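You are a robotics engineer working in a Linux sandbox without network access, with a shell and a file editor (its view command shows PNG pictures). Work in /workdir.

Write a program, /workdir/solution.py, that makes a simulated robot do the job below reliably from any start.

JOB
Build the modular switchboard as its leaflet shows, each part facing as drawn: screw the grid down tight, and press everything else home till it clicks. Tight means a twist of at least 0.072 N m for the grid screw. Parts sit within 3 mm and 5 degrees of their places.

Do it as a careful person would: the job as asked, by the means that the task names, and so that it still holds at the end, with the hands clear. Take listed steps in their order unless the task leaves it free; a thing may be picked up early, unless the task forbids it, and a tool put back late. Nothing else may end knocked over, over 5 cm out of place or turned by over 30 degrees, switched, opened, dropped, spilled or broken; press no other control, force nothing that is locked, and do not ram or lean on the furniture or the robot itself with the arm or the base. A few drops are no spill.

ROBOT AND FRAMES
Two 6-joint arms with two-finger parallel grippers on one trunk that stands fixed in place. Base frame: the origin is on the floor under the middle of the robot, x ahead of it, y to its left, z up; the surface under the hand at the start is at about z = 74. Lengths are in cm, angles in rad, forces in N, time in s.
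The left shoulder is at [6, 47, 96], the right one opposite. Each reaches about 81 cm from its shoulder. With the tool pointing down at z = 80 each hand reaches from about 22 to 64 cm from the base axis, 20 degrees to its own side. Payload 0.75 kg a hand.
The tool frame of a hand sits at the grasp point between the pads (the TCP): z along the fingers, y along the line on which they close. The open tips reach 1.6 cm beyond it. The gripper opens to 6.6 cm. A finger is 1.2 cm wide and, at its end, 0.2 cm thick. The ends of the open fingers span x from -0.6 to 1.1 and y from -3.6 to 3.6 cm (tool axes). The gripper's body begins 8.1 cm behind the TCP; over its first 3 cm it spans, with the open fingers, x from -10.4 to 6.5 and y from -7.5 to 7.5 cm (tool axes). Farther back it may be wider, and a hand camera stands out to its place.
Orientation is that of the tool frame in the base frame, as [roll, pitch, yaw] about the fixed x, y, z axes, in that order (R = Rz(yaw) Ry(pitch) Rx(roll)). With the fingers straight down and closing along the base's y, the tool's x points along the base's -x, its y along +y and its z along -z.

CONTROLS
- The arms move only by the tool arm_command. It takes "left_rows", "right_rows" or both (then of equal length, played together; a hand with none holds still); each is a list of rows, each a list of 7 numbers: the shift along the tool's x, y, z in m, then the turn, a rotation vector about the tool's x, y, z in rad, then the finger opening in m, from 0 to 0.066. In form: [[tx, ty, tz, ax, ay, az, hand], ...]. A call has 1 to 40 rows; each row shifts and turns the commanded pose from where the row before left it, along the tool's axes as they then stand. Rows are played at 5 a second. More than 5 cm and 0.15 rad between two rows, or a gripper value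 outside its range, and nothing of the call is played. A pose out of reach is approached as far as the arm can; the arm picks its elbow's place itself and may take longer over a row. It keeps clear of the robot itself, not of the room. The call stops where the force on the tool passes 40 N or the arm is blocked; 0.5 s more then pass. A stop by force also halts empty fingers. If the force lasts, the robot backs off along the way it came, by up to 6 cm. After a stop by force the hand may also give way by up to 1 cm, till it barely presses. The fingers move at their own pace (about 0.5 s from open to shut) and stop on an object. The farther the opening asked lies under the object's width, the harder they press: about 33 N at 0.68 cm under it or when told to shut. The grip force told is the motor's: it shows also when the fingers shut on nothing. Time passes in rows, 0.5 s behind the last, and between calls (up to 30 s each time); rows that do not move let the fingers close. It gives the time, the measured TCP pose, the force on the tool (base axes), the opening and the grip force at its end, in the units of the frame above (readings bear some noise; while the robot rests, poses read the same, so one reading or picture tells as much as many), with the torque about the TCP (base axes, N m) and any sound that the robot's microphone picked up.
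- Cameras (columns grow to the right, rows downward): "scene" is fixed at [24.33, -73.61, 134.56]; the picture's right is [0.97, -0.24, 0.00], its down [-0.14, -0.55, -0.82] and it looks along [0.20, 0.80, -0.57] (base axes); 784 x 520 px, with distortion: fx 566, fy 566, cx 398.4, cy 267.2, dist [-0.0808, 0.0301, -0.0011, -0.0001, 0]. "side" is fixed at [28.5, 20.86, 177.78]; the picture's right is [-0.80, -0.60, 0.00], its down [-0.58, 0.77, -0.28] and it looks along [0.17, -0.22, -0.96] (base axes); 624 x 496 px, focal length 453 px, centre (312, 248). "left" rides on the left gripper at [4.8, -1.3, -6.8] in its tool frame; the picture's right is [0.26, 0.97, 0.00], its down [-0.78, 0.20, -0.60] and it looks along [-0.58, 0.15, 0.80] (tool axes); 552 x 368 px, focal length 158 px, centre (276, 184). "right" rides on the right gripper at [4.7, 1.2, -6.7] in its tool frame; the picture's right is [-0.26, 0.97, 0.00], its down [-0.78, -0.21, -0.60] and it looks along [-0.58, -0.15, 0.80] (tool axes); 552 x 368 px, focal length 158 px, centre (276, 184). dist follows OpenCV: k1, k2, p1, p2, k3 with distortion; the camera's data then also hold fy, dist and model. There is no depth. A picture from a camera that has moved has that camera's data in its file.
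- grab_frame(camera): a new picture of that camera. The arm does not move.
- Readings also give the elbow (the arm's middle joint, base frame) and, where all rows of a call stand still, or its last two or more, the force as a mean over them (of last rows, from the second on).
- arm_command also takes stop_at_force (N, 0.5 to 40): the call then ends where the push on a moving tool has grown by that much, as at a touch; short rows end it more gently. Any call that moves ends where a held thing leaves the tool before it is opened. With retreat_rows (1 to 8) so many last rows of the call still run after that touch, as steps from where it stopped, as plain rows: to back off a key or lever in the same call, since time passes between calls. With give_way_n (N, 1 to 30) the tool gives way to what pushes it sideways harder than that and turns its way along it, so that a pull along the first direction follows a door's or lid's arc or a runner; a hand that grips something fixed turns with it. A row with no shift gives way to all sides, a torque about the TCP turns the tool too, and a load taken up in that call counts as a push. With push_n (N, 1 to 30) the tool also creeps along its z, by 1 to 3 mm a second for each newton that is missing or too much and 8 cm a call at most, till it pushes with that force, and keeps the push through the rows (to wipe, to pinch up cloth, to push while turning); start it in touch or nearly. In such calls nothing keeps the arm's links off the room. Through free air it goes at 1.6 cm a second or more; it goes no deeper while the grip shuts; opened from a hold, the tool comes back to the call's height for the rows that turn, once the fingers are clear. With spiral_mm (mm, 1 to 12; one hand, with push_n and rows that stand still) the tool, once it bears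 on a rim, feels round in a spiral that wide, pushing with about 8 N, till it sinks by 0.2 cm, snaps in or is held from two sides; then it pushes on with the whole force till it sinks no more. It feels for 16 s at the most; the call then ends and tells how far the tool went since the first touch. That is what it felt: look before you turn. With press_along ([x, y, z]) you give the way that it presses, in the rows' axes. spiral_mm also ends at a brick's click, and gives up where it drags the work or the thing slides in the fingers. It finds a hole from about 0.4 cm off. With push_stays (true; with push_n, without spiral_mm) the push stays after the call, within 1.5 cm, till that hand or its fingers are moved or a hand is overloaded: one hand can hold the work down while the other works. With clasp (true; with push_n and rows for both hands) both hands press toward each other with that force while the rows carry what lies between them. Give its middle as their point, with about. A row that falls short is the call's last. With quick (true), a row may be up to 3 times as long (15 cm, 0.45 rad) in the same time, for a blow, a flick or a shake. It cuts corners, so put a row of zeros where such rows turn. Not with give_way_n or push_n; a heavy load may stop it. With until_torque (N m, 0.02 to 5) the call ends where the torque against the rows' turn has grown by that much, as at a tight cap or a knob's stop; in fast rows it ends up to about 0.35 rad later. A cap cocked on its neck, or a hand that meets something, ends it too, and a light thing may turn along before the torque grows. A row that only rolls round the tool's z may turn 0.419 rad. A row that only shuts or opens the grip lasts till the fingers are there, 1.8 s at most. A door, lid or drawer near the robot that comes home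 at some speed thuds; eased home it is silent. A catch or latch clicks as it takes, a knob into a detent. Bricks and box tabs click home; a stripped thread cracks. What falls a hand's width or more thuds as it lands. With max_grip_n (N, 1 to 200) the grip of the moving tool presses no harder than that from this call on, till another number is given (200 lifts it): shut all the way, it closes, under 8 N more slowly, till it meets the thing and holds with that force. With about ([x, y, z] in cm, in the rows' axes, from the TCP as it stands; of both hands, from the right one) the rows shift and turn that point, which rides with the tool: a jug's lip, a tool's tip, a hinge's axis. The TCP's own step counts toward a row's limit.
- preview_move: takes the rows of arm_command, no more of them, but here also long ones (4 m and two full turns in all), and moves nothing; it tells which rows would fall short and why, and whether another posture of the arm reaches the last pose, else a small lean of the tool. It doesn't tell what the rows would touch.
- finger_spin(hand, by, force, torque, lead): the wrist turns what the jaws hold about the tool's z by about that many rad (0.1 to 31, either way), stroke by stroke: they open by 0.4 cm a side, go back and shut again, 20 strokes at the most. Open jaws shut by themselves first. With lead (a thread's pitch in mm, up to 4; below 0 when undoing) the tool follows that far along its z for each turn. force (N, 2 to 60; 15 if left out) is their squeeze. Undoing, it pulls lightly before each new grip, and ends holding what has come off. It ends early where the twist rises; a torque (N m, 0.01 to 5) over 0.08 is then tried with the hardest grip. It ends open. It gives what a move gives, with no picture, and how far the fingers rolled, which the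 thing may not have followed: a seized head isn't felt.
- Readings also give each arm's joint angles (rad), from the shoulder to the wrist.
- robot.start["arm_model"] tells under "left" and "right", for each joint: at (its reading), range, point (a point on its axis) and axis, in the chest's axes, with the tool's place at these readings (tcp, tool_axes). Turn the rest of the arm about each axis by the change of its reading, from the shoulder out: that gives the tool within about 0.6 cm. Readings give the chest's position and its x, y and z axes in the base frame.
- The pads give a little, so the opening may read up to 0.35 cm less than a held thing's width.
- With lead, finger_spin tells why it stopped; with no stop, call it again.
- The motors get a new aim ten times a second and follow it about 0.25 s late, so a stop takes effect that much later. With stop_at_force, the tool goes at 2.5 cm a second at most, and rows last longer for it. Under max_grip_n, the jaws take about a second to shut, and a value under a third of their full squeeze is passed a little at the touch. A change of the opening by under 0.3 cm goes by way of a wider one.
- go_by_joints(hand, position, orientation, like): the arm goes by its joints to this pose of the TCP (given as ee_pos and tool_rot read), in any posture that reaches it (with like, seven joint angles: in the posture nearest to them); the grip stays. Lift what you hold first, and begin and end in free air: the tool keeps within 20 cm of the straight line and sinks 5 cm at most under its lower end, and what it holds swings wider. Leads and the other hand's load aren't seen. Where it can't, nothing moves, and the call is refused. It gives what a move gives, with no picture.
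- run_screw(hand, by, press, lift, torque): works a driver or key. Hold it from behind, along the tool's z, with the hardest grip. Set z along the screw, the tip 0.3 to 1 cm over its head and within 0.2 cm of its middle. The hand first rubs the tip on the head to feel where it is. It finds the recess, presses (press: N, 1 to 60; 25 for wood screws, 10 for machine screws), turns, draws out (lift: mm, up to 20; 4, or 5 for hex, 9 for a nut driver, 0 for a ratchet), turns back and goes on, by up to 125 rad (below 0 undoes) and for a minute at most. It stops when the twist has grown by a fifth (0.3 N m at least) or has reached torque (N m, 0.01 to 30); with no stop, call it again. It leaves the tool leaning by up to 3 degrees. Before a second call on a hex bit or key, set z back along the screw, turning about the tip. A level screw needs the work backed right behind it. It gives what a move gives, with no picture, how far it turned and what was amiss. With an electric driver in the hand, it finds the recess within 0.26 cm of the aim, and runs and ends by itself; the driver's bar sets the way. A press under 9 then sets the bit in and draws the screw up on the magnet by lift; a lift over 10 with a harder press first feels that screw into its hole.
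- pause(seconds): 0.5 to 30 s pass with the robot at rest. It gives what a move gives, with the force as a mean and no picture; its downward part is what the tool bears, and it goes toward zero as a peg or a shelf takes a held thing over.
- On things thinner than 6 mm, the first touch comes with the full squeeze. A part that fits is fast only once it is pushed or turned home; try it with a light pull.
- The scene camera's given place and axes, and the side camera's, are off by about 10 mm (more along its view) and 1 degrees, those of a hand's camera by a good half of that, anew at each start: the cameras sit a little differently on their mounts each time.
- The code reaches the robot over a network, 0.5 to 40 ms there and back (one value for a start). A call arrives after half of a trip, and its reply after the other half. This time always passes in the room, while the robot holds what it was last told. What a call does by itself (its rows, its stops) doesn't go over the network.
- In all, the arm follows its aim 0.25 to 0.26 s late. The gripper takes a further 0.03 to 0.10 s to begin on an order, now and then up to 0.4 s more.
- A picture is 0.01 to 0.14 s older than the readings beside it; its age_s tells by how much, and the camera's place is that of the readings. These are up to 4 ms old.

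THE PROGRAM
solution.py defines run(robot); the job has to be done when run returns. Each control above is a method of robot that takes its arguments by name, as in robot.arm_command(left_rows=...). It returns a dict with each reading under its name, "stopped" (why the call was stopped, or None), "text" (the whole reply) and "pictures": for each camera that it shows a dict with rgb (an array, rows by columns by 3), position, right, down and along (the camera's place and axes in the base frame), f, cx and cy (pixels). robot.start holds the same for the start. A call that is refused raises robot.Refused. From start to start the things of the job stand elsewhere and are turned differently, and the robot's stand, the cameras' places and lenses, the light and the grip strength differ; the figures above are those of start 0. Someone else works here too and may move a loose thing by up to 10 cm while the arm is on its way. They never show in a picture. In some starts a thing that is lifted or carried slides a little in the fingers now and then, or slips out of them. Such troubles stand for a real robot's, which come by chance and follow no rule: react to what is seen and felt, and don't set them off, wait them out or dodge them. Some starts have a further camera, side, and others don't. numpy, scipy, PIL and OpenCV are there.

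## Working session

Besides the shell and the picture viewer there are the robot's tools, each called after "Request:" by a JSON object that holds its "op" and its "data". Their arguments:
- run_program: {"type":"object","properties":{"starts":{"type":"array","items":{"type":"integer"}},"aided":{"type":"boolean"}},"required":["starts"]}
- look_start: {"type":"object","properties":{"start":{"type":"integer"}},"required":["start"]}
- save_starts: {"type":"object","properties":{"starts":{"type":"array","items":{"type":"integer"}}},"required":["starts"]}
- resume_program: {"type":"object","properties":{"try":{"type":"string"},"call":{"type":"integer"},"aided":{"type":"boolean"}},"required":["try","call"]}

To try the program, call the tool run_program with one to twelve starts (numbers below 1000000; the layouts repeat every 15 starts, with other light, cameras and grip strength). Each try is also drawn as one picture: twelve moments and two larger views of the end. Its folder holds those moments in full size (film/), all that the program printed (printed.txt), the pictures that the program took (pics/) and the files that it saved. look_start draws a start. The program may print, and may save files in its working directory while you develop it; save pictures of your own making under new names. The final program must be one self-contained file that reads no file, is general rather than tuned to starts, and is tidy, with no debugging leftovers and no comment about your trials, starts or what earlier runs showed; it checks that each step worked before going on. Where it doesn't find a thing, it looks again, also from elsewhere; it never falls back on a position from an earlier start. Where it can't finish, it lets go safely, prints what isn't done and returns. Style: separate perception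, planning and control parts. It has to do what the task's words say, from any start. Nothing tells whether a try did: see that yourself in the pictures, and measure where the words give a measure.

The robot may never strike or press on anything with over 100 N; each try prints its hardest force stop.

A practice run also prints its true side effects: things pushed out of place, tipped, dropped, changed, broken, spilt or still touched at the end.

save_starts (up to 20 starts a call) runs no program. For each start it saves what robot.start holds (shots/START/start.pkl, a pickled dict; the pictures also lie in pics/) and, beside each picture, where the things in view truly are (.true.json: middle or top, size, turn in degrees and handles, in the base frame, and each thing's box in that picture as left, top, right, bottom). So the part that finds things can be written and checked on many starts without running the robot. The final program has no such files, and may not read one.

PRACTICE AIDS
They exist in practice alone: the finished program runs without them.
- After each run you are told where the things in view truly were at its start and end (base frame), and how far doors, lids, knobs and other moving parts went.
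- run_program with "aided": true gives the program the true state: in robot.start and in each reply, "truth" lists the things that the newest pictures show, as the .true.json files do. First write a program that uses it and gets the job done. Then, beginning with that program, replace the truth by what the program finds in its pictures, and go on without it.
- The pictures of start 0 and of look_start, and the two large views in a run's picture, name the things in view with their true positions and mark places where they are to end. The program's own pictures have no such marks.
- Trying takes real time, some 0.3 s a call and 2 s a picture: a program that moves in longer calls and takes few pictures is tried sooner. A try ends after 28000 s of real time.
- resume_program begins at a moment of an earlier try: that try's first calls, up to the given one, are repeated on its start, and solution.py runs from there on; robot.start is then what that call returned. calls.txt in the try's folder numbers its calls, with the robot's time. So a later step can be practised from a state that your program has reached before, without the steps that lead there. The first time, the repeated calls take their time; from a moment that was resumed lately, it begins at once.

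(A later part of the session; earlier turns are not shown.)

```bash
cd /workdir && cat src/d_planning.py
```

```text
# ======================================================================================
# Planning
# ======================================================================================

LEANS = lattice(*[np.linspace(-40, 40, 9) * DEG] * 2, [0])
ATTITUDES = np.array([turn(lean) @ turn(roll * Z) @ FINGERS_DOWN for lean in LEANS[length(LEANS) < 43 * DEG]
                      for roll in np.arange(-180, 180, 20) * DEG])
FINGER_GAP, SEAT_GAP = 0.9, 0.25  # how much wider than a part the fingers open: on the bench, and in the box
# Manners of taking a part: how far the fingers are skewed and leant against it, which closing undoes, and their gap.
SQUARE = (0, 0, FINGER_GAP)
AWKWARD = [SQUARE, *lattice(np.array([-45, -30, -15, 15, 30, 45]) * DEG, [0], [FINGER_GAP]),
           *lattice([0], np.arange(-20, 21, 10) * DEG, [0.4])]
STEEPEST = 56 * DEG  # how far the fingers may lean from straight down
RELAY_COST, SKEW_COST = 5, 12
CRAMPED = 14  # the cost from which on it may pay to move other parts out of the way first
STROKE = 5.2  # how far the wrist turns a screw in one go
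SWING = np.linspace(0.84, -0.84, 22)  # the headings through which a level hand turns the upright screwdriver
DRIVER_RELAY = shift(*RACK_PLACES[0] + np.array([0, 1.6, -0.6])) @ turn(-94.6 * DEG * X) @ shift(z=-HANDLE)


class Failure(Exception):
    """A step did not work."""


def strain(arm, tools, reserve=1.0):
    """How hard it is for the arm to work finely at these tool poses; infinite where it has not that much in reserve."""
    linkage, q = arm.linkage, arm.calibration.joints(tools)
    spare = (np.minimum(q - linkage.low, linkage.high - q) / [0.1, 0.04, 0.1, 0.1, 0.06, 0.15]).min(-1)
    bend = np.minimum(q[..., 2], (q + arm.calibration.error(q))[..., 2]) - linkage.crank
    stretch = 1 / np.sin(np.maximum(bend, 0.1) / 2)
    cost = 0.5 * np.maximum(stretch - 2, 0) ** 2 + np.maximum(2 - spare, 0) ** 2
    spare = np.min([spare, bend / 0.3, linkage.posture * q[..., 4] / 0.3, (2.2 - abs(q[..., 3])) / 0.6], 0)
    return np.where(spare > reserve, cost, np.inf)


def clearance(body, tools, things):
    """For each tool pose, the least room between the body (points with their margins) and the things."""
    points, margins = body
    if tools[..., 0, 0].size * len(points) > 40_000:
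        return np.concatenate([clearance(body, half, things) for half in np.array_split(tools, 2)])
    placed = points @ np.swapaxes(tools[..., :3, :3], -1, -2) + tools[..., None, :3, 3]
    room = np.full(placed.shape[:-1], 5.0)
    for thing in things:
        local = apply(inverse(thing.pose), placed)
        near = ((local > thing.shape.low - 4) & (local < thing.shape.high + 4)).all(-1)
        room[near] = np.minimum(room[near], thing.shape.distance(local[near]))
    return (room - margins).min(-1)


def within_reach(arm, tool, pivot=np.zeros(3)):
    """The tool pose, leant towards the shoulder about a point of its frame as far as it takes for the arm to reach it."""
    shoulder = apply(arm.calibration.base, arm.linkage.shoulder)
    for _ in range(45):
        if length(tool[:3, 3] - tool[:3, 2] * arm.linkage.hand - shoulder) < arm.linkage.span - 1.2:
            break
        lean = DEG * unit(np.cross(shoulder - tool[:3, 3], tool[:3, 2]))
        tool = nudged(tool @ shift(*pivot), np.r_[0, 0, 0, lean]) @ shift(*-pivot)
    return tool


def backed_off(tools, distance):
    """The tool poses drawn back upwards, square to the line on which the fingers close."""
    closing, result = tools[..., :3, 1], tools.copy()
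    result[..., :3, 3] += distance * unit(Z - closing * closing[..., 2:])
    return result


def sweep(arm, start, goal, pace=1.0):
    """Tool poses, a row apart, along a straight line; the last joint turns evenly, within its range."""
    rolls = arm.calibration.joints(np.array([start, goal]))[:, 5]
    swing = unit(np.cross(start[:3, 2], goal[:3, 2])) * np.arccos(np.clip(start[:3, 2] @ goal[:3, 2], -1, 1))
    way = goal[:3, 3] - start[:3, 3]
    count = int(max(length(way) / 3.5, (np.ptp(rolls) + length(swing) + length(way[:2]) / 50) / 0.13) / pace) + 1
    poses = []
    for fraction in np.arange(1, count) / count:
        pose = within_reach(arm, nudged(start, fraction * np.r_[way, swing]))
        roll = rolls[0] + fraction * (rolls[1] - rolls[0]) - arm.calibration.joints(pose)[5]
        poses.append(pose @ turn(arm.linkage.sense * roll * Z))
    return poses + [goal]


def route(arm, goal, things):
    """The lowest free way to the goal: straight up, across, and straight down."""
    start, body = arm.tool, arm.body()
    tips = [pose[2, 3] for pose in (start, goal)]
    best, least = None, np.inf
    retreats = np.array([(0, 0), (-5, 0), (0, 5), (-10, 0), (-3, 10)]) * [1, np.sign(arm.linkage.shoulder[1])]
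    for retreat, rise in itertools.product(retreats, (0, 1.5, 3, 4.5, 6, 8, 10, 13, 16)):
        ends = [within_reach(arm, shift(z=max(min(tips) + rise - pose[2, 3], 0)) @ pose) for pose in (start, goal)]
        stops = [ends[0], *(within_reach(arm, shift(*retreat) @ end) for end in ends if retreat.any()), ends[1]]
        across = [pose for a, b in itertools.pairwise(stops) for pose in sweep(arm, a, b)]
        if np.isinf(strain(arm, np.array(across))).any():
            continue
        room = clearance(body, np.array([ends[0], *across]), things)
        risk = (np.maximum(1.8 - room, 0) ** 3).sum()
        if room.min() > -0.6 and risk < 0.9 * least:
            best, least = sweep(arm, start, ends[0], 0.6) + across + sweep(arm, ends[1], goal, 0.5), risk
        if least == 0:
            break
    if best is None:
        raise Failure("there is no free way for the arm")
    return best


def viewpoints(arm, target, distance, things, glance=0.0):
    """Free tool poses from which the hand camera has the target in the open part of its picture, a glance aside."""
    eye = arm.calibration.mount[:3, 3]
    tools, outward = ATTITUDES.copy(), unit(eye * [1, 1, 0])
    tools[:, :3, 3] = target - tools[:, :3, :3] @ (eye + distance * apply(turn(glance * outward), unit(Z - 0.2 * outward)))
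    tools = tools[strain(arm, tools) < 2]
    return tools[clearance(arm.body(), tools, things) > 2]


def search_pattern(near):
    """Points to look at, each with the camera's distance: three rounds over the bench, outwards from a point."""
    views = []
    for distance, offset in ((17, 0), (14, 4), (21, -3)):
        targets = lattice(np.array([-10, 2, 13]) + offset / 2, np.arange(-36, 37, 9) + offset)
        for x, y in [near[:2]] * 3 + sorted(targets, key=lambda target: length(target - near[:2])):
            views.append((np.array([x, y, BOX_TOP if abs(x) < BOX_X and abs(y) < BOX_Y else 2]), distance))
    return views


@functools.cache
def grasps(kind):
    """Tool poses in the part's frame that hold it, the part's width between the pads, and what speaks against each."""
    tools, widths, costs = [], [], []
    for (point, line, width), half, pitch in itertools.product(kind.grips, (0, np.pi), np.arange(-180, 180, 6) * DEG):
        across = shift(*point) @ turn(unit(np.cross(X, line)) * np.arccos(line[0])) @ turn((half + np.pi / 2) * Z)
        steep = kind is SCREW and abs(np.sin(pitch)) > 0.6
        for setback in (0, 0.28 * np.sign(pitch))[:1 + steep]:  # keeps the tips off the mat where a screw lies
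            tools.append(across @ shift(setback) @ turn(pitch * Y) @ FINGERS_DOWN @ shift(*-PAD))
            widths.append(width)
            unusual, shaft_hidden = point[2] != kind.grips[0][0][2], kind is SCREW and tools[-1][2, 0] > -0.15
            costs.append(8 * unusual + 12 * (setback != 0) + 1.5 * shaft_hidden)
    return np.array(tools), np.array(widths), np.array(costs)


def posture_cost(arm, tools):
    tilt = np.arccos(np.clip(-tools[..., 2, 2], -1, 1))
    camera_high = np.maximum(tools[..., 2, 0], 0)
    cost = strain(arm, tools) + (tilt / (30 * DEG)) ** 2 + (tools[..., 2, 1] / 0.15) ** 2 + 2 * camera_high
    return np.where((tilt < STEEPEST) & (abs(tools[..., 2, 1]) < 0.4), cost, np.inf)


def crowding_cost(arm, tools, opening, things):
    """The cost of the hand's nearness to things while it comes down to the tool poses."""
    opening, descent = min(opening, WIDEST), np.array([backed_off(tools, rise) for rise in (0, 1, 2.5, 4.5)])
    body = hand_points(opening, arm.calibration.mount)
    exposed = [thing for thing in things if isinstance(thing, Part) and thing.exposed]
    room = np.min([clearance(body, poses, [thing for thing in things if thing not in exposed]) for poses in descent], 0)
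    costs = np.where(room > -0.1, (np.maximum(0.6 - room, 0) / 0.33) ** 2, np.inf)
    for part in exposed:
        near = np.flatnonzero(np.isfinite(costs) & (length(tools[:, :3, 3] - part.pose[:3, 3]) < 20))
        if len(near):
            poses = descent[:3, near]
            rim = (apply(part.pose, part.shape.edges[:, 0]) - poses[..., None, :3, 3]) @ poses[..., :3, :3]
            room = np.minimum([clearance(body, at, [part]) for at in poses], finger_distance(rim, opening).min(-1)).min(0)
            wanted = 1.4 if part.pose[0, 3] < MAT_X[0] + 2 else 0.85
            costs[near] += np.where(room > 0, (np.maximum(wanted - room, 0) / 0.3) ** 2, np.inf)
    return costs


def grasp_costs(arm, tools, openings, things):
    """What it costs to have the hand at each of the tool poses, with the fingers that far open."""
    costs = posture_cost(arm, tools)
    for opening in set(openings):
        chosen = (costs < 30) & (openings == opening)
        costs[chosen] += crowding_cost(arm, tools[chosen], opening, things)
    return np.where((costs < 30) & (openings < WIDEST), costs, np.inf)


def askew(tools, widths, skew, lean, gap):
    """The grasps skewed about the upright through their pads and leant sideways, and the openings that they need."""
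    turned, sideways = tools.copy(), unit(np.cross(tools[:, :3, 1], Z))
    turned[:, :3, :3] = Rotation.from_rotvec(skew * Z + lean * sideways).as_matrix() @ tools[:, :3, :3]
    turned[:, :3, 3] += (tools[:, :3, :3] - turned[:, :3, :3]) @ PAD
    return turned, (widths + 2.3 * abs(np.sin(skew))) / np.cos(skew) + 0.5 * abs(lean) + gap


@dataclass
class Carry:
    """One way to take a part and to put it somewhere else."""
    cost: float = np.inf
    arm: object = None
    take: np.ndarray = None  # the tool in the part's frame as the fingers close
    opening: float = 0.0
    held: np.ndarray = None  # the part in the tool's frame once they have closed
    width: float = 0.0
    goal: np.ndarray = None
    final: bool = True  # whether the goal is the part's seat, and not a place to change the grasp
    then: object = None  # the carry that is to follow

    def ends(self, pose):
        """The tool's poses wherever it takes or leaves a part that starts from this pose."""
        return [pose @ self.take, self.goal @ inverse(self.held), *(self.then.ends(self.goal) if self.then else ())]


def cheapest(carries):
    return min(carries, key=lambda carry: carry.cost, default=Carry())


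def plan_takes(arms, kind, pose, things, manners=(SQUARE,)):
    """For each arm its best grasps of a part: their numbers, and for each the cost, the tool's pose and the opening."""
    tools, widths, drawbacks = grasps(kind)
    takes, openings = map(np.array, zip(*(askew(pose @ tools, widths, *manner) for manner in manners)))
    options = []
    for arm in arms:
        costs = np.array([grasp_costs(arm, *each, things) for each in zip(takes, openings)])
        costs += SKEW_COST * length(np.subtract(manners, manners[0]))[:, None] + drawbacks
        usable = np.argsort(costs.min(0))[:min(np.isfinite(costs.min(0)).sum(), 150)]
        best = costs.argmin(0)[usable], usable
        options += [(arm, usable, costs[best], takes[best], openings[best])] if len(usable) else []
    return options


def plan_direct(arms, kind, pose, goals, things, gap=FINGER_GAP, options=None):
    """The best way to move a part to one of the goals in a single grasp, which opens by the gap there."""
    tools, widths, _ = grasps(kind)
    options, carries = plan_takes(arms, kind, pose, things) if options is None else options, []
    for (arm, usable, costs, takes, openings), goal in itertools.product(options, goals):
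        total = costs + 1.5 * grasp_costs(arm, goal @ tools[usable], widths[usable] + gap, things)
        i, grasp = total.argmin(), usable[total.argmin()]
        carries.append(Carry(total[i], arm, inverse(pose) @ takes[i], openings[i], inverse(tools[grasp]), widths[grasp], goal))
    return cheapest(carries)


def free_places(kind, rests, things):
    """Poses on the mat, in these ways of resting, where the part has room all round; for a plate, the empty racks."""
    if kind.plate:
        places = np.array([shift(*place) @ t for place in RACK_PLACES for t in kind.turns(2)])
        return places[clearance((kind.shape.surface() * 0.9, 0), shift(z=0.3) @ places, things) > 0.1]
    spots = [shift(*spot) for spot in lattice(np.arange(-10.6, 18, 1.5), np.arange(-38, 38, 1.5), [0])]
    yaws = kind.turns(1 if kind.symmetry == ROUND and len(rests) == 1 else 12)
    places = (np.array(spots)[:, None] @ np.array([yaw @ rest for yaw in yaws for rest in rests])).reshape(-1, 4, 4)
    corners = kind.shape.corners() @ np.swapaxes(places[:, :3, :3], 1, 2) + places[:, None, :3, 3]
    places = places[((corners[..., 0] > MAT_X[0]) & (abs(corners[..., 1]) < MAT_Y[1])).all(1)]
    places = np.random.default_rng(0).permutation(places)[:12_000]
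    others = [thing for thing in things if thing.shape is not BENCH]
    for points, rise in ((kind.shape.corners(), 0), (kind.shape.surface(), 0), (kind.shape.surface(), 1.5)):
        places = places[clearance((points, 0), shift(z=rise) @ places, others) > 1.0]
    return places


def plan_relay(arms, part, places, things, goals=(), manners=(SQUARE,)):
    """A carry to one of the places; where goals are given, to one from which a second carry leads to them."""
    tools, options = grasps(part.kind)[0], plan_takes(arms, part.kind, part.pose, things, manners)

    def ease(ends):
        costs = np.full(len(places), np.inf)
        for arm, usable, there, *_ in ends:
            place, grasp = np.nonzero(places[:, 2, :3] @ tools[usable, :3, 2].T < -np.cos(STEEPEST))
            np.minimum.at(costs, place, there[grasp] + posture_cost(arm, places[place] @ tools[usable[grasp]]))
        return costs

    def toppling(poses):
        return (part.kind is SCREW) * (6 + np.maximum(MAT_X[0] + 5 - poses[..., 0, 3], 0))

    rough = ease(options) + toppling(places)
    if goals:
        seating = [(0, 0, SEAT_GAP)]
        rough += ease(sum((plan_takes(arms, part.kind, goal, things, seating) for goal in goals[:2]), []))
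    best, tried = Carry(), 0
    while rough.min(initial=np.inf) < best.cost - 1 and tried < (10 if best.arm else 60):
        place, tried = places[rough.argmin()], tried + 1
        rough += 1.5 * (length(places[:, :3, 3] - place[:3, 3]) < 2) * (places[:, :3, 0] @ place[:3, 0] > 0.8)
        first = plan_direct(arms, part.kind, part.pose, [place], things, options=options)
        first.cost += toppling(place)
        if goals:
            first.then = plan_direct(arms, part.kind, place, goals, things, SEAT_GAP)
            first.cost += first.then.cost
        best = cheapest([best, first])
    return replace(best, cost=best.cost + RELAY_COST, final=False)


def plan_towards(arms, parts, seat_pose, things):
    """Of these like parts the one that is the easiest to bring to the seat, and its next carry."""
    kind = parts[0].kind
    goals = [seat_pose @ t for t in kind.turns(kind.symmetry)]

    def direct(part, around):
        facing_shows = tilt_of(part.pose) < 0.5 or kind.symmetry == kind.outlines
        return plan_direct(arms, kind, part.pose, goals, around, SEAT_GAP) if facing_shows else Carry()

    def relay(part, around):
        return plan_relay(arms, part, free_places(kind, [shift()], around), around, goals)

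    def fetch(part, around):
        """Stands up what has fallen, and brings nearer what no hand can take squarely."""
        if tilt_of(part.pose) > 0.1 or np.isinf(plan_direct(arms, kind, part.pose, [part.pose], around).cost):
            return plan_relay(arms, part, free_places(kind, [shift()], around), around, manners=AWKWARD)
        return Carry()

    def roll_over(part, around):
        """Lays what has fallen on its side, at a place where another grasp can stand it up."""
        if tilt_of(part.pose) > 0.6 and not kind.plate:
            sides = [rest @ t for rest in lying_poses(kind) if tilt_of(rest) < 2 for t in kind.turns(2)]
            upright = [shift(-4, 0, 10) @ t for t in kind.turns(4)]
            return plan_relay(arms, part, free_places(kind, sides, around), around, upright, AWKWARD)
        return Carry()

    best = parts[0], Carry()
    ways = (0, direct), (RELAY_COST + 4, relay), (99, fetch), (99, roll_over)
    for (good_enough, way), part in itertools.product(ways, parts):
        if best[1].cost > good_enough:
            carry = way(part, [thing for thing in things if thing is not part])
            best = min(best, (part, carry), key=lambda plan: plan[1].cost)
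    return best


def plan_carry(arms, parts, seat_pose, things, loose):
    """The next part to take, and its carry: one of these like parts, or a loose one that is in the hand's way."""
    best = plan_towards(arms, parts, seat_pose, things)
    if best[1].cost < CRAMPED:
        return best
    movable = [other for other in loose if other not in parts and other.exposed]
    part, carry = plan_towards(arms, parts, seat_pose, [thing for thing in things if thing not in movable])
    if carry.cost + CRAMPED < best[1].cost + RELAY_COST:
        ends = np.array(carry.ends(part.pose))
        kept_free = [Thing(Shape(solids=block(9, 5, -12, 2, -2)), end) for end in ends]
        nuisance = {other: crowding_cost(carry.arm, ends, carry.opening, [other]).max()
                    + 99 * (clearance((part.shape.surface(), 0), carry.goal, [other]) < 1) for other in movable}
        for other in sorted((other for other in movable if nuisance[other] > 2), key=nuisance.get, reverse=True):
            around = [thing for thing in things if thing is not other]
            aside = plan_relay(arms, other, free_places(other.kind, [shift()], around + kept_free), around)
            if aside.cost + 4 < best[1].cost:
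                return other, aside
    return best


def plan_set_down(arm, things):
    """A free place near the hand where it can stand or lay down what it holds."""
    kind = arm.load.kind
    lying = [rest @ t for rest in lying_poses(kind) for t in kind.turns(kind.outlines)]
    for rests in ([shift()], lying):
        places = free_places(kind, rests, things)
        tools = places @ inverse(arm.load.pose)
        costs = posture_cost(arm, tools) + 0.05 * length(tools[:, :3, 3] - arm.tool[:3, 3])
        near = np.argsort(costs)[:200]
        costs = costs[near] + crowding_cost(arm, tools[near], arm.width + FINGER_GAP, things)
        if np.isfinite(costs).any():
            return places[near[costs.argmin()]]
    raise Failure(f"there is no place to put the {kind.name} down")


def plan_press(arms, part, point, things):
    """The arm, the opening and the tool's pose with which the fingertips touch the part on both sides of the point."""
    tools, widths, _ = grasps(part.kind)
    tools, openings = part.pose @ tools, (0.78 if part.kind is FAN else 0.5) * widths
    lowest = FINGERTIP - np.clip(5 * tools[:, 2, :1], -0.48, 0.48) * X
    tools[:, :3, 3] = point - (tools[:, :3, :3] @ lowest[..., None])[..., 0]
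    costs = np.array([grasp_costs(arm, shift(z=0.2) @ tools, openings, things) for arm in arms])
    if np.isinf(costs.min()):
        raise Failure(f"no hand can press on the {part.kind.name}")
    arm, best = np.unravel_index(costs.argmin(), costs.shape)
    return arms[arm], openings[best], tools[best]


def plan_turning(arms, point):
    """The arm that can best spin its upright tool over the point, and the tool's pose at the start of a stroke."""
    options = []
    for arm in arms:
        tool = within_reach(arm, shift(*point) @ FINGERS_DOWN @ shift(z=-FINGERTIP[2]))
        tool = shift(*point - apply(tool, FINGERTIP * Z)) @ tool
        tool = tool @ turn(-arm.linkage.sense * arm.calibration.joints(tool)[5] * Z)
        options.append((strain(arm, tool) + 100 * tilt_of(tool @ FINGERS_DOWN), arm, tool @ turn(-STROKE / 2 * Z)))
    cost, arm, tool = min(options, key=lambda option: option[0])
    if np.isinf(cost):
        raise Failure("no hand can stand upright over the screw")
    return arm, tool


def handle_holds(stations, pitches, depths):
    """Poses of the screwdriver across the fingers, with its tip on the camera's side and pitched forward."""
    return [shift(*FINGERTIP - depth * Z) @ turn(-(90 + pitch) * DEG * Y) @ shift(z=-station)
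            for station, pitch, depth in lattice(stations, pitches, depths)]


WORKING_HOLDS = handle_holds([HANDLE], [0, 5], [1.25, 1.1, 0.95, 0.8])
FAR_HOLDS = handle_holds([HANDLE, HANDLE + 2, HANDLE + 3.4], [0, 10, 20, 25, 30, 35], [1.05, 0.85, 0.7, 0.55])


def plan_handling(arm, pose, holds, things):
    """The best of these holds for a screwdriver that lies at the pose. The goal is that pose, spun to suit the hand."""
    spun, width, carries = pose @ np.array(DRIVER.turns(120)), 2 * DRIVER.shape.high[0], []
    for hold in holds:
        tools, fingertip = spun @ inverse(hold), apply(inverse(hold), FINGERTIP)
        costs = strain(arm, tools) + 10 * (1 + tools[:, 2, 2]) - 16 * length(fingertip[:2]) + abs(fingertip[2] - HANDLE)
        usable = np.flatnonzero((costs < 20) & (tools[:, 2, 2] < -0.6))
        if len(usable):
            costs = costs[usable] + crowding_cost(arm, tools[usable], width + FINGER_GAP, things)
            carries.append(Carry(costs.min(), arm, inverse(hold), width + FINGER_GAP, hold, width, spun[usable[costs.argmin()]]))
    return cheapest(carries)


def plan_laying(arm, places, things):
    """The first of these places at which the hand can let go of the screwdriver, and how high above it."""
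    for place, rise in itertools.product(places, (0.15, 0.35, 0.6)):
        carry = plan_handling(arm, shift(z=rise) @ place, [arm.load.pose], things)
        if np.isfinite(carry.cost):
            return shift(z=-rise) @ carry.goal, rise
    raise Failure("there is no place to put the screwdriver down")


def driving_pose(arm, hold, tip, heading):
    """The tool's pose that has the screwdriver upright on its tip, swung by the heading out of the arm's plane."""
    outward, fingers = tip - apply(arm.calibration.base, arm.linkage.shoulder), hold[2, :3]
    yaw = np.arctan2(outward[1], outward[0]) - np.arctan2(fingers[1], fingers[0]) + heading
    return shift(*tip) @ turn(yaw * Z) @ inverse(hold)


def driving_room(arm, head):
    """The room that the screwdriver and the hand take up while they work over a screw's head."""
    hand = Shape(solids=span((-24, 3.5), (-5.8, 5.8), (-32, -3)) + span((0, 6.6), (-3, 3), (-10, -6)))
    return [Thing(Shape(solids=drum(0.5, 0, 10) + drum(2, 10, 35)), shift(*head)),
            *(Thing(hand, driving_pose(arm, arm.load.pose, head, heading)) for heading in SWING[::7])]


def plan_watching(arm, picture, point, things):
    """The two tool poses from which the camera that took the picture best tells where a blade stands over the point."""
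    tools, blade = np.empty((0, 4, 4)), point + np.array([*ring(0.7, 0), *ring(1.5, 3), *ring(1, 6.5)])
    for distance, glance in lattice([12, 14, 16, 19, 22, 26], [0, -0.4, 0.4, -0.7, 0.7]):
        if len(tools) < 600:
            more = viewpoints(arm, point + 2.5 * Z, distance, things, glance)
            cameras = more @ arm.calibration.mount
            shown = picture.shows(apply(picture.camera, (blade - cameras[:, None, :3, 3]) @ cameras[:, :3, :3])).all(1)
            steep = unit(cameras[:, :3, 3] - point)[:, 2] > 0.4
            tools = np.concatenate([tools, more[shown & steep & (arm.calibration.joints(more)[:, 4] > 0.5)]])
    rays = (tools @ arm.calibration.mount)[:, :3, 3] - point
    blur = length(rays) / np.sqrt(length(unit(rays)[:, :2]))
    joints = arm.calibration.joints(tools)
    costs = np.hypot(blur[:, None], blur) / (length(np.cross(unit(rays)[:, None], unit(rays))) + 1e-6)
    costs *= 1 + 0.06 * length(joints[:, None] - joints)
    if costs.min(initial=np.inf) > 200:
        raise Failure("the other hand cannot watch the screw")
    return [tools[i] for i in np.unravel_index(costs.argmin(), costs.shape)]
```

```bash
cd /workdir && sed -n 1,520p src/f_job.py
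```

```text
TIGHT = 2 * 0.072  # in N m: twice the twist that the job asks for, as the arm's own friction blurs the reading
THREAD = 43  # how far a screw may have to turn till its head bears on the grid
SLACK = 0.9  # how far a screw is turned back so that the grid can still be shifted under it
PECKS = [(0, 0, 0), *ring(0.11, 0, range(0, 360, 60)), *ring(0.22, 0, range(0, 360, 40))]  # where to feel for a hole
EMPTY = 0.15  # fingers that shut farther than this hold nothing
SCREW_OPENING = 1.4  # any wider, and a finger would meet the box's wall
WIDE_PINCH = 2.6  # the opening over the wall, which takes in a screw that leans


class Workplace:
    """Knows the things on the bench, and moves the hand cameras to find them."""

    LOW_AREAS = [((MAT_X[0], MAT_Y[0]), (MAT_X[1], MAT_Y[1]), 0), ((TABLE_FRONT, -42), (MAT_X[0], 42), TABLE_Z),
                 ((15, -33), (16.5, -28), HOLDER_FLOOR)]
    RACK_AREAS = [((MAT_X[0], 14), (MAT_X[1], MAT_Y[1]), RACK_TOP)]

    def __init__(self, robot):
        self.sounds = collections.Counter()
        self.dice = np.random.default_rng(0)  # makes a second try differ from the first
        self.arms = [Arm(robot, side, self.heed) for side in ("left", "right")]
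        self.arm = None  # the one that is over the bench
        self.box, self.bench, self.fittings = Thing(BOX), Thing(BENCH), Thing(FITTINGS)
        self.seats = leaflet()
        self.loose, self.built = [], []
        self.bearing = shift()  # the work frame as the arm had to take it when it last had a free view of the box
        self.keep_out = []  # the room that the other arm takes up while both are over the bench
        self.driver_home = None
        self.lost = []  # parts that are gone, in the poses in which they were last known to be

    def heed(self, reply):
        """Takes in the sounds, and the readings of both arms, as the idle one creeps."""
        self.sounds.update((reply.get("heard") or "").replace(",", " ").split())
        for arm in self.arms:
            arm.read(reply)
        if reply.get("heard") or reply.get("stopped") or 'out of reach' in reply['text']: report(self.arm or arm, '  !')  #dbg

    def missing(self):
        kinds = [seat.kind for seat in self.seats if seat.part is None] + [DRIVER]
        for part in self.loose:
            kinds.remove(part.kind)
        return kinds

    def parts(self, without=None):
        return [part for part in (*self.loose, *self.built) if part is not without]

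    def things(self, without=None):
        stand = Thing(STAND, (self.arm or self.arms[0]).calibration.base)
        return [self.box, self.bench, self.fittings, Thing(ROOM), stand, *self.keep_out, *self.parts(without)]

    def scenery(self, without=None):
        """The things that show in a picture of the bench."""
        return [self.box, self.bench, self.fittings, *self.parts(without)]

    def travel(self, goal, avoid=()):
        self.arm.travel(goal, [*self.things(), Thing(CLUTTER), *avoid])

    def use(self, arm):
        """Makes this arm the working one; the other goes out of its way."""
        if self.arm not in (None, arm):
            self.travel(self.arm.rest)
        self.arm = arm
        return arm

    def look(self, learn=False):
        """A picture whose camera is placed by the box and the bench, as far as it shows them."""
        picture, calibration = self.arm.picture(), self.arm.calibration
        fit = hunt_camera(picture, calibration.doubt(picture.joints), [self.box, self.bench], self.parts())
        say('look', self.arm.side, fit.score, fit.found, fit.sought, dd(difference(fit.pose, picture.camera)))  #dbg
        if fit.found > 40 and fit.share > 0.6:
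            picture.camera = fit.pose
            if learn and fit.share > 0.75:
                calibration.learn_view(picture.joints, fit.pose, fit.information)
        return picture

    def calibrate(self, arm):
        """Learns how the camera sits on the hand, where the box stands, and how the joints' readings err."""
        calibration = self.use(arm).calibration = Calibration(arm.linkage, arm.calibration.given_mount)
        outward = np.sign(arm.linkage.shoulder[1])
        for y, pitch in ((38, 0.9), (30, 1.0), (44, 0.8)):
            arm.go(calibration.base @ shift(35, outward * y, 112) @ turn(-pitch * Y) @ FINGERS_DOWN)
            pictures = []
            for opening in (0.8, 3.5, WIDEST):
                arm.grip(opening, 4)
                pictures.append(arm.picture())
            fit = find_mount(pictures)
            say('mount', fit.found, fit.sought, dd(difference(fit.pose, calibration.given_mount)))  #dbg
            if fit.share > 0.8:
                break
        else:
            raise Failure("the camera does not show its fingers")
        calibration.learn_mount(fit.pose, fit.information)
        for x, y in [(38, 6), (35, -4), (40, 16), (33, 6)] + self.dice.uniform(-1.5, 1.5, (4, 2)):
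            arm.go(within_reach(arm, calibration.base @ shift(x, y, 99) @ turn(-outward * 0.3 * X) @ FINGERS_DOWN))
            picture = arm.picture()
            fit = find_box(picture)
            say('box', fit.found, fit.sought)  #dbg
            if fit.found > 120 and fit.share > 0.8:
                break
        else:
            raise Failure("the wall box is not to be seen")
        calibration.learn_view(picture.joints, fit.pose, fit.information)
        pictures = [picture]
        for x, y, distance, step in ((0, 0, 24, 0.7), (0, 0, 22, 0.9), (0, 0, 20, 1.2), (0, 0, 18, 1.5), (0, 0, 17, 2),
                                     (-4, 10, 20, 2), (0, 0, 16, 2), (-5, 18, 20, 2), (0, 0, 16, 2), (0, 0, 16, 2)):
            tools = viewpoints(arm, [x, outward * y, BOX_TOP], distance, [*self.things(), Thing(CLUTTER)])[::3]
            joints = calibration.joints(tools)
            near = length(joints - arm.q) < step
            if near.any():
                self.travel(tools[near][np.argmax([np.linalg.det(calibration.doubt(q)) for q in joints[near]])])
                pictures.append(self.look(learn=True))
        if calibration.revise(pictures, [self.box, self.bench]) < 0.83:
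            raise Failure("the views of the wall box do not agree")
        return pictures[4:]

    def view(self, target, distance, learn=False, sides=(), across=None, avoid=()):
        """Takes a picture of the target, if either arm can: from above, or slanted by one of the given sides.

        Where a line across is given, the picture's long side follows it.
        """
        for arm in sorted(self.arms, key=lambda arm: arm is not self.arm):
            tools = viewpoints(arm, target, distance, [*self.things(), Thing(CLUTTER), *avoid])
            if len(tools):
                cameras = tools @ arm.calibration.mount
                slants = unit(cameras[:, :3, 3] - target) * [1, 1, 0]
                askew = 2 * np.min([length(slants - side) for side in sides], 0) if sides else length(tools[:, :2, 2])
                if across is not None:
                    askew += 2 * length(np.cross(cameras[:, :3, 0], across))
                self.use(arm)
                self.travel(tools[np.argmin(length(arm.calibration.joints(tools) - arm.q) + 4 * askew)], avoid)
                return [self.look(learn)]
        return []

    def survey(self):
        """Calibrates both arms and finds the parts."""
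        for arm in self.arms:
            arm.go(shift(z=4) @ arm.tool)
            arm.go(arm.rest)
        pictures = []
        for arm, ys in zip(self.arms, ((8, 21, 33), (-3, -15, -25, -35))):
            pictures += self.calibrate(arm)
            for row, y in enumerate(ys):
                for x in ((-10, 2, 14) if y < -10 else (-8, 12))[::(-1) ** row]:
                    pictures += self.view([x, y, 2], 19, learn=True)
        mark, driver = recognise(pictures, Part(DRIVER, DRIVER_RESTING), [self.box])
        if mark > LIKELY + 0.1 and DRIVER in self.missing():
            self.adopt(driver)
        self.discover(pictures)
        for x, y in ((13, -10), (12, -34), (2, -19), (-9, -13), (-9, -31), (3, -37), (14, -21), (-12, -2), (11, 27), (-4, 27)):
            if any(kind.plate == (y > 0) for kind in self.missing()):
                pictures += self.view([x, y, 2], 22 if y > 0 else 15)
                self.discover(pictures, np.array([x, y]))

    def spot(self, pictures, kinds, around):
        """The parts of these kinds that the pictures show on level ground, anywhere or within 14 cm of a point."""
        found = []
        for big in (True, False):
            areas = self.LOW_AREAS[:1] + self.RACK_AREAS if big else self.LOW_AREAS
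            if around is not None:
                areas = [(np.maximum(low, around[:2] - 14), np.minimum(high, around[:2] + 14), z) for low, high, z in areas]
            areas = [area for area in areas if np.less(area[0], area[1]).all()]
            wanted = [kind for kind in kinds if (kind.shape.radius > 8) == big]
            found += find_parts(pictures, wanted, areas, self.scenery() + found)
        return found

    def adopt(self, part):
        say('found', part.kind.name, pp(part.pose), getattr(part, 'mark', ''), part.evidence)  #dbg
        self.loose.append(part)
        if part.kind is DRIVER and self.driver_home is None:
            self.driver_home = part.pose

    def discover(self, pictures, around=None):
        """Adds the missing parts that stand plainly on the bench."""
        for part in self.spot(pictures, self.missing(), around):
            self.adopt(part)

    def identify(self, lead):
        """Looks closely, from three sides, where a part seems to be. Gives it as it lies there, or None."""
        distance, things = 12.5 + 0.4 * length(lead.shape.high - lead.shape.low), self.scenery()
        sides = ring(0.55, 0, self.dice.uniform(0, 120) + np.array([0, 120, 240]))
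        pictures = sum((self.view(lead.middle, distance, sides=[side], avoid=[lead]) for side in sides), [])
        marked = [recognise(pictures, lead, things), match_screw(pictures, lead.middle, things) if lead.kind is SCREW
                  else find_fallen(pictures, lead.kind, lead.middle, 2.5, things)]
        say('identify', lead.kind.name, pp(lead.pose), [(round(m, 2), p and pp(p.pose)) for m, p in marked])  #dbg
        keep('id', lead, pictures, self)  #dbg
        mark, part = max(marked, key=lambda entry: entry[0] + 0.05 * (entry is marked[0]))
        return part if mark > SURE + (0.08 if lead.kind is SCREW else -0.05) else None

    def leads(self, pictures, part, around):
        """Poses near a point in which the pictures may show the lost part."""
        things = self.scenery()
        yield from self.spot(pictures, [part.kind], around)
        marked = [recognise(pictures, part, things)] if length(part.middle - around) < 10 else []
        if part.kind is SCREW:
            marked += [(mark - 0.3, screw) for mark, screw in find_screws(pictures, around, 10, things)[:2]]
        else:
            marked.append(find_fallen(pictures, part.kind, around, 10, things))
        yield from (seen for mark, seen in marked if mark > LIKELY)

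    def search(self, part, views=None):
        """Looks over the bench for a lost part, outwards from where it was. Tells whether it is found."""
        pictures, mirages, big = [], [np.full(3, np.inf)], part.shape.radius > 8
        heap = Thing(CLUTTER, shift(z=6)) if big else Thing(Shape(solids=block(BOX_X, BOX_Y, 0, BOX_TOP + 2.5)))
        for (target, distance), side in zip(search_pattern(part.middle)[:views], itertools.cycle(ring(0.5, 0, (0, 120, 240)))):
            if part.kind not in self.missing():
                break
            self.arm.opening = WIDEST
            for picture in self.view(target, distance + 9 * big, sides=[side], avoid=[heap]):
                self.review(picture)
                pictures.append(picture)
            nearest = sorted(pictures, key=lambda picture: length(picture.eye - target))[:5]
            for lead in self.leads(nearest, part, target) if len(pictures) > 2 else ():
                if length(mirages[-12:] - lead.middle).min() > 0.7:
                    mirages.append(lead.middle)
                    if found := self.identify(lead):
                        self.adopt(found)
                        return True
        return False

    def lose(self, part):
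        say('lost', part.kind.name, pp(part.pose))  #dbg
        self.loose.remove(part)
        self.lost.append(part)

    def supply(self, kind):
        """The loose parts of this kind. Whatever has gone astray is searched for first, as it may be in the way."""
        for _ in range(4):
            if self.lost:
                self.search(self.lost.pop(0), views=8)
        self.lost.clear()
        if not any(part.kind is kind for part in self.loose) and not self.search(Part(kind, self.arm.tool)):
            raise Failure(f"the {kind.name} is nowhere to be seen")
        return [part for part in self.loose if part.kind is kind]

    def review(self, picture):
        """Forgets the loose parts that the picture would show plainly if they were still in their places."""
        for part in list(self.loose):
            tops = apply(part.pose, part.shape.corners())
            tops, others = tops[np.argsort(tops[:, 2])[4:]], [self.box, self.fittings, *self.parts(part)]
            plain = picture.shows(tops) & (length(tops - picture.eye) < 20) & ~picture.blocked(tops, others)
            if plain.all() and part.kind is not SCREW and recognise([picture], part, others)[0] < LIKELY:
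                self.lose(part)

    def confirm(self, part, picture):
        """Updates a loose part from a close picture."""
        snap('confirm', self, part)  #dbg
        mark, seen = recognise([picture], part, [self.box, *self.parts(part)])
        say('confirm', part.kind.name, mark, *([dd(difference(seen.pose, part.pose)), seen.evidence] if seen else []))  #dbg
        if mark < LIKELY - 0.14 * (part.kind is SCREW):  # glare may blot out half of a screw's head
            self.lose(part)
            raise Failure(f"the {part.kind.name} is not where it was")
        if part.kind in FACING_SIGNS:
            seen.evidence += part.evidence * np.sign(seen.pose[:3, 0] @ part.pose[:3, 0])
            seen.pose = seen.pose @ turn(np.pi * (seen.evidence < 0) * Z)
        part.pose, part.evidence = seen.pose, abs(seen.evidence)

    def inspect(self, part):
        """Looks at a rocker switch from its sides, which tells best which way it faces."""
        part.inspected, side = True, 0.75 * part.pose[:3, 1]
        for distance in (14, 12.5, 16):
            for picture in self.view(apply(part.pose, CAP_TOP * Z), distance, sides=(side, -side)):
                self.confirm(part, picture)
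            if part.evidence > 8:
                return

    @property
    def grid(self):
        return next((part for part in self.built if part.kind is GRID), None)

    @property
    def grid_play(self):
        """How the grid is shifted and turned in the box."""
        return shift(*self.grid.pose[:2, 3]) @ turn(yaw_of(self.grid.pose) * Z) if self.grid else shift()

    def landmarks(self, without):
        parts = [part for part in self.built if part is not without]
        modules = [part for part in parts if part.kind in MODULES]
        if len(modules) == len(MODULES):
            parts = [part for part in parts if part not in modules] + [Thing(FULL_ROWS, self.grid_play)]
        return [self.box, *parts]

    def sight_box(self, without=None):
        """A picture placed by the box and what is built into it, and the work frame as the arm has to take it."""
        picture, load = self.arm.picture(), self.arm.load
        expected, others = picture.camera, [part for part in self.parts() if part is without or part in self.loose]
        snap('box', self, without)  #dbg
        if load and load.kind is not SCREW:  # a screw cannot be told from the hole behind it
            self.check_hold(picture)
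        about_box = lever(picture.eye - BOX_TOP * Z)
        doubt = self.arm.calibration.doubt(picture.joints) + about_box @ spread(0.15, 0.15, 0, 0, 0, 0.01) @ about_box.T
        veiled = load and load.kind.plate
        if veiled:
            picture.camera = inverse(self.bearing) @ expected
            doubt = about_box @ spread(0.12, 0.12, 0.04, 0.001, 0.001, 0.001) @ about_box.T
        fit = place_camera(picture, doubt, self.landmarks(without), others, load)
        self.fit = fit  #dbg
        picture.camera = fit.pose if fit.share > 0.5 else expected
        frame = expected @ inverse(picture.camera)
        self.bearing = self.bearing if veiled else frame
        return picture, frame

    def grid_offset(self, pictures):
        """How these pictures show the grid to be shifted and turned against the box's rim."""
        slots, screws = Thing(Shape(SLOT_EDGES), shift(z=LEDGE_TOP)), self.parts(self.grid)
        for picture in pictures:
            picture.camera = inverse(self.grid_play) @ picture.camera
            about_box = lever(picture.eye - BOX_TOP * Z)
            doubt = about_box @ spread(0.1, 0.1, 0.1, 0.01, 0.01, 0.01) @ about_box.T
            picture.camera = locate_camera([(picture, [slots])], doubt, (4, 3, 2, 2), screws).pose
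        rim = locate(pictures, Thing(RIM), spread(0.1, 0.1, 0.02, 1e-4, 1e-4, 0.01), (4, 3, 2, 2), screws)
        say('grid', dd(difference(inverse(rim.pose), shift())), rim.found, rim.sought, np.diag(rim.information)[:2] ** -0.5)  #dbg
        return difference(inverse(rim.pose), shift()) * [1, 1, 0, 0, 0, 1]

    def sight_grid(self):
        """Finds how the grid lies in the box from two pictures, one across it and one along it. Gives its offset."""
        pictures = [picture for line in (X, Y) for picture in self.view(BOX_TOP * Z, 13, across=line)]
        if not pictures:
            raise Failure("no camera gets over the box")
        offset = self.grid_offset(pictures)
        self.grid.pose = nudged(shift(z=LEDGE_TOP), offset)
        return offset

    def check_hold(self, picture):
        """Updates how the working hand holds its load."""
        load = self.arm.load
        snap('hold', self)  #dbg
        fit, hold = locate_held(picture, load.shape, self.arm.holds)
        self.hold = fit, difference(fit.pose, load.pose)  #dbg
        if self.arm.width < EMPTY or fit.share < 0.45:
            say('hold', self.arm.width, fit.found, fit.sought)  #dbg
            raise Failure(f"the {load.kind.name} does not sit in the fingers")
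        load.pose, self.arm.holds = fit.pose, [hold]


class Builder(Workplace):
    """Takes the parts, puts them into their seats and makes them fast."""

    def place_of(self, seat):
        """The seat's pose; all that the grid bears follows its play."""
        return seat.pose if seat.kind in (GRID, SCREW) else self.grid_play @ seat.pose

    def sight_seat(self, seat):
        """The seat's pose as the working arm has to take it. A screw has to pass the grid's hole first."""
        picture, frame = self.sight_box(seat.part)
        if seat.kind is not SCREW:
            return frame @ self.place_of(seat)
        self.grid.pose = locate([picture], self.grid, spread(0.1, 0.1, *[1e-3] * 3, 0.01), (3, 2), [self.box]).pose
        return frame @ self.grid_play @ seat.pose

    def lift(self, height):
        self.arm.go(within_reach(self.arm, shift(z=height) @ self.arm.tool), 0.25)

    def back_off(self):
        self.arm.go(within_reach(self.arm, backed_off(self.arm.tool, 2.5)), 0.25)

    def take(self, part, carry):
        """Comes down over the part, looking at it on the way, and closes the fingers on it."""
        arm, planned, goal = self.use(carry.arm), part.pose, part.pose @ carry.take
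        arm.opening = min(carry.opening + FINGER_GAP, WIDEST)
        self.travel(within_reach(arm, backed_off(goal, max(2.4, 5 - apply(goal, PAD)[2]))))
        arm.opening = carry.opening
        for rise in (1.6, 0):
            picture = arm.picture()
            self.confirm(part, picture)
            self.review(picture)
            if part.kind.symmetry == ROUND:
                part.pose = part.pose @ turn(yaw_of(inverse(part.pose) @ planned) * Z)
            change = difference(part.pose, planned)
            if self.lost or length(change[:3]) > 1 or length(change[3:]) > 0.3:
                raise Failure(f"the {part.kind.name} or a part beside it lies otherwise than it seemed")
            goal = within_reach(arm, backed_off(part.pose @ carry.take, rise)) if rise else part.pose @ carry.take
            arm.go(goal, 0.2)
            arm.insist(goal)
        say('at', dd(difference(arm.tool, goal)), arm.force)  #dbg
        if length(difference(arm.tool, goal)[:3]) > 0.4:
            self.lose(part)
            raise Failure(f"something keeps the hand from the {part.kind.name}")
        arm.grip(0, 5, max_grip_n=200)
        if not 0.88 * carry.width - 0.35 < arm.width < max(carry.opening - FINGER_GAP, carry.width) + 0.25:
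            say('width', arm.width)  #dbg
            arm.grip(carry.opening)
            self.back_off()
            raise Failure(f"the fingers missed the {part.kind.name}")
        self.loose.remove(part)
        slip = apply(inverse(arm.tool) @ goal, PAD) - PAD
        arm.load, arm.purchase, part.pose = part, carry.held, shift(slip[0], 0, slip[2]) @ carry.held
        self.lift(1.6)
        unturned = difference(inverse(carry.take), carry.held)
        arm.holds = [nudged(part.pose, share * unturned) for share in np.linspace(0, 1, int(length(unturned[3:]) / 0.12) + 1)]
        self.check_hold(arm.picture())
        say('held', self.hold[0].found, self.hold[0].sought, dd(self.hold[1]), 'w', arm.width)  #dbg

    def let_go(self, pose):
        """Opens the fingers round the load, which then has this pose, and draws them off upwards."""
        arm, part = self.arm, self.arm.load
        for gap in (1.1, 0.8, 0.6, 0.45):
            if clearance(hand_points(arm.width + gap, arm.calibration.mount), shift(z=0.3) @ arm.tool, self.things()) > 0.05:
                break
        arm.grip(arm.width + gap, 4)
        arm.load, part.pose = None, pose
        self.back_off()
        return part

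    def set_down(self, place, fall=0.0):
        """Stands the load on the mat, or lets it fall the last little way."""
        arm = self.arm
        self.travel(within_reach(arm, shift(z=fall + 1) @ place @ inverse(arm.load.pose)))
        self.check_hold(arm.picture())
        for rise in (0.3, -0.1):
            goal = within_reach(arm, shift(z=fall + rise) @ place @ inverse(arm.load.pose), PAD)
            arm.go(goal, 0.1)
            arm.settle(goal, learn=rise > 0)
        say('set down', dd(difference(arm.tool @ arm.load.pose, place)), arm.force)  #dbg
        self.loose.append(self.let_go(place))

    def align(self, seat, twist, rise, tolerance, tries):
        """Brings the load over its seat by sight. Gives the seat's pose as the arm has to take it."""
        arm, radius = self.arm, length(seat.kind.shape.high[:2])
        for left in reversed(range(tries)):
            target = self.sight_seat(seat) @ twist
            if seat.kind.symmetry == ROUND:
                arm.load.pose = arm.load.pose @ turn(yaw_of(inverse(arm.tool @ arm.load.pose) @ target) * Z)
            tool = shift(z=rise) @ target @ inverse(arm.load.pose)
            if np.isinf(strain(arm, tool)):
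                tool = within_reach(arm, tool, arm.load.pose[:3, 3])
            goal = tool @ arm.load.pose
            room = clearance(hand_points(arm.width, arm.calibration.mount), shift(z=seat.release - rise) @ tool, self.things())
            leans = np.isinf(strain(arm, tool, 0.4)) or tilt_of(goal) * radius > 0.3 + rise - seat.entry
            if leans or room < -0.6 or arm.slide > (0.3 if seat.kind is SCREW else 0.4):
                say('turned', room, arm.slide, pp(tool @ FINGERS_DOWN), pp(goal))  #dbg
                raise Failure(f"the {seat.kind.name} has shifted in the fingers")

            def miss():
                step = difference(arm.tool @ arm.load.pose, goal)
                return max(abs(step[:2]).max() + 0.7 * radius * abs(step[5]), abs(step[2]) / 4, length(step[3:5]) * min(radius, 2))

            say('align', rise, miss(), dd(difference(arm.tool @ arm.load.pose, goal)), 'box', self.fit.found, self.fit.sought, pp(target), 'hold', self.hold[0].found, self.hold[0].sought, dd(self.hold[1]), arm.slide)  #dbg
            if miss() < tolerance:
                break
            for _ in range(4):
                arm.settle(tool)
                if miss() < 0.8 * tolerance:
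                    break
        return target

    def lower(self, target, rise, pace):
        """Lowers the load to this height over the target. Gives the height that it has got to."""
        arm = self.arm
        arm.go(shift(z=rise) @ target @ inverse(arm.load.pose), pace)
        say('lower', rise, dd(difference(arm.tool @ arm.load.pose, target)), arm.force)  #dbg
        return self.height_over(target)

    def height_over(self, target):
        return (self.arm.tool @ self.arm.load.pose)[2, 3] - target[2, 3]

    def enter(self, seat, twist):
        """Gets the load past the rim of its seat, by feel where it comes down on it. Gives the seat's pose."""
        arm = self.arm
        inside = seat.entry - min(0.35, 0.4 * (seat.entry - seat.release))
        for attempt in range(4):
            target = self.align(seat, twist, seat.entry + 0.42, 0.05, 3)
            if self.lower(target, max(seat.entry - 0.7, seat.release - 0.05), 0.06) > inside and attempt:
                if seat.kind is COVER:
                    return target  # there is no room for the fingers, so it is left to be shuffled in
                arm.push(4, 3, spiral_mm=3)
                say('spiral', dd(difference(arm.tool @ arm.load.pose, target)), arm.force)  #dbg
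                target = shift(*difference(arm.tool @ arm.load.pose, target)[:2]) @ target
            if self.height_over(target) < inside:
                return target
            self.lift(0.5)
        raise Failure(f"the {seat.kind.name} does not go into its seat")

    def peck(self, target, rim, hover, spots):
        """Tries a screw's tip at spots round the target. Tells whether it has sunk into a hole with a rim this high."""
        arm = self.arm
        for i, spot in enumerate(spots):
            above = shift(*spot + hover * Z) @ target @ inverse(arm.load.pose)
            if i:
                arm.go(above, 0.1)
                for _ in range(2):
                    arm.settle(above, learn=False)
            height = self.lower(shift(*spot) @ target, rim - 0.55, 0.06)
            if height < rim - 0.24:
                return True
            rim = min(rim, height + 0.04)  # each peck may push the screw up between the fingers
        return False

    def gauge(self, target, level):
        """Touches the grid beside its hole with the screw, which tells how far from the camera the tip is."""
        arm, beside = self.arm, shift(0.7) @ target
        arm.settle(shift(z=level + 0.42) @ beside @ inverse(arm.load.pose))
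        excess = self.lower(beside, level - 0.5, 0.06) - level
        self.lift(0.5)
        ray = arm.load.pose[:3, 3] - arm.calibration.mount[:3, 3]
        arm.load.pose = shift(*-excess * ray / (arm.tool[2, :3] @ ray)) @ arm.load.pose

    def plant(self, seat, goal):
        """Feels a screw through the grid's hole and into the mouth of the box's thread."""
        arm, ledge = self.arm, LEDGE_TOP - SCREW_FOOT
        for attempt, count in enumerate((1, 7, 16, 16)):
            self.travel(within_reach(arm, shift(z=seat.entry + 2.5) @ goal @ inverse(arm.purchase)))
            self.check_hold(arm.picture())
            target = self.align(seat, shift(), seat.entry + 1.0, 0.15, 2)
            if attempt:
                self.gauge(target, seat.entry)
            target = self.align(seat, shift(), seat.entry + 0.42, 0.05, 3)
            if self.peck(target, seat.entry, seat.entry + 0.35, PECKS[:count]):
                if self.peck(inverse(self.grid_play) @ target, ledge, ledge + 0.2, PECKS[:min(count, 7)]) or attempt > 1:
                    return
            self.lift(1.2)
        raise Failure("the screw does not go into its hole")

    def insert(self, seat, twist):
        """Sets the load into its seat, and presses it home if it can."""
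        arm, clicks = self.arm, self.sounds["snap"]
        clear = seat.entry + (2.0 if seat.kind in MODULES else 1.0)
        self.travel(within_reach(arm, shift(z=clear) @ self.place_of(seat) @ twist @ inverse(arm.load.pose)))
        self.align(seat, twist, clear, 0.15, 3)
        target = self.enter(seat, twist)
        if seat.kind in MODULES:
            target = shift(y=-0.08) @ target  # keeps its cap off the neighbour's
```

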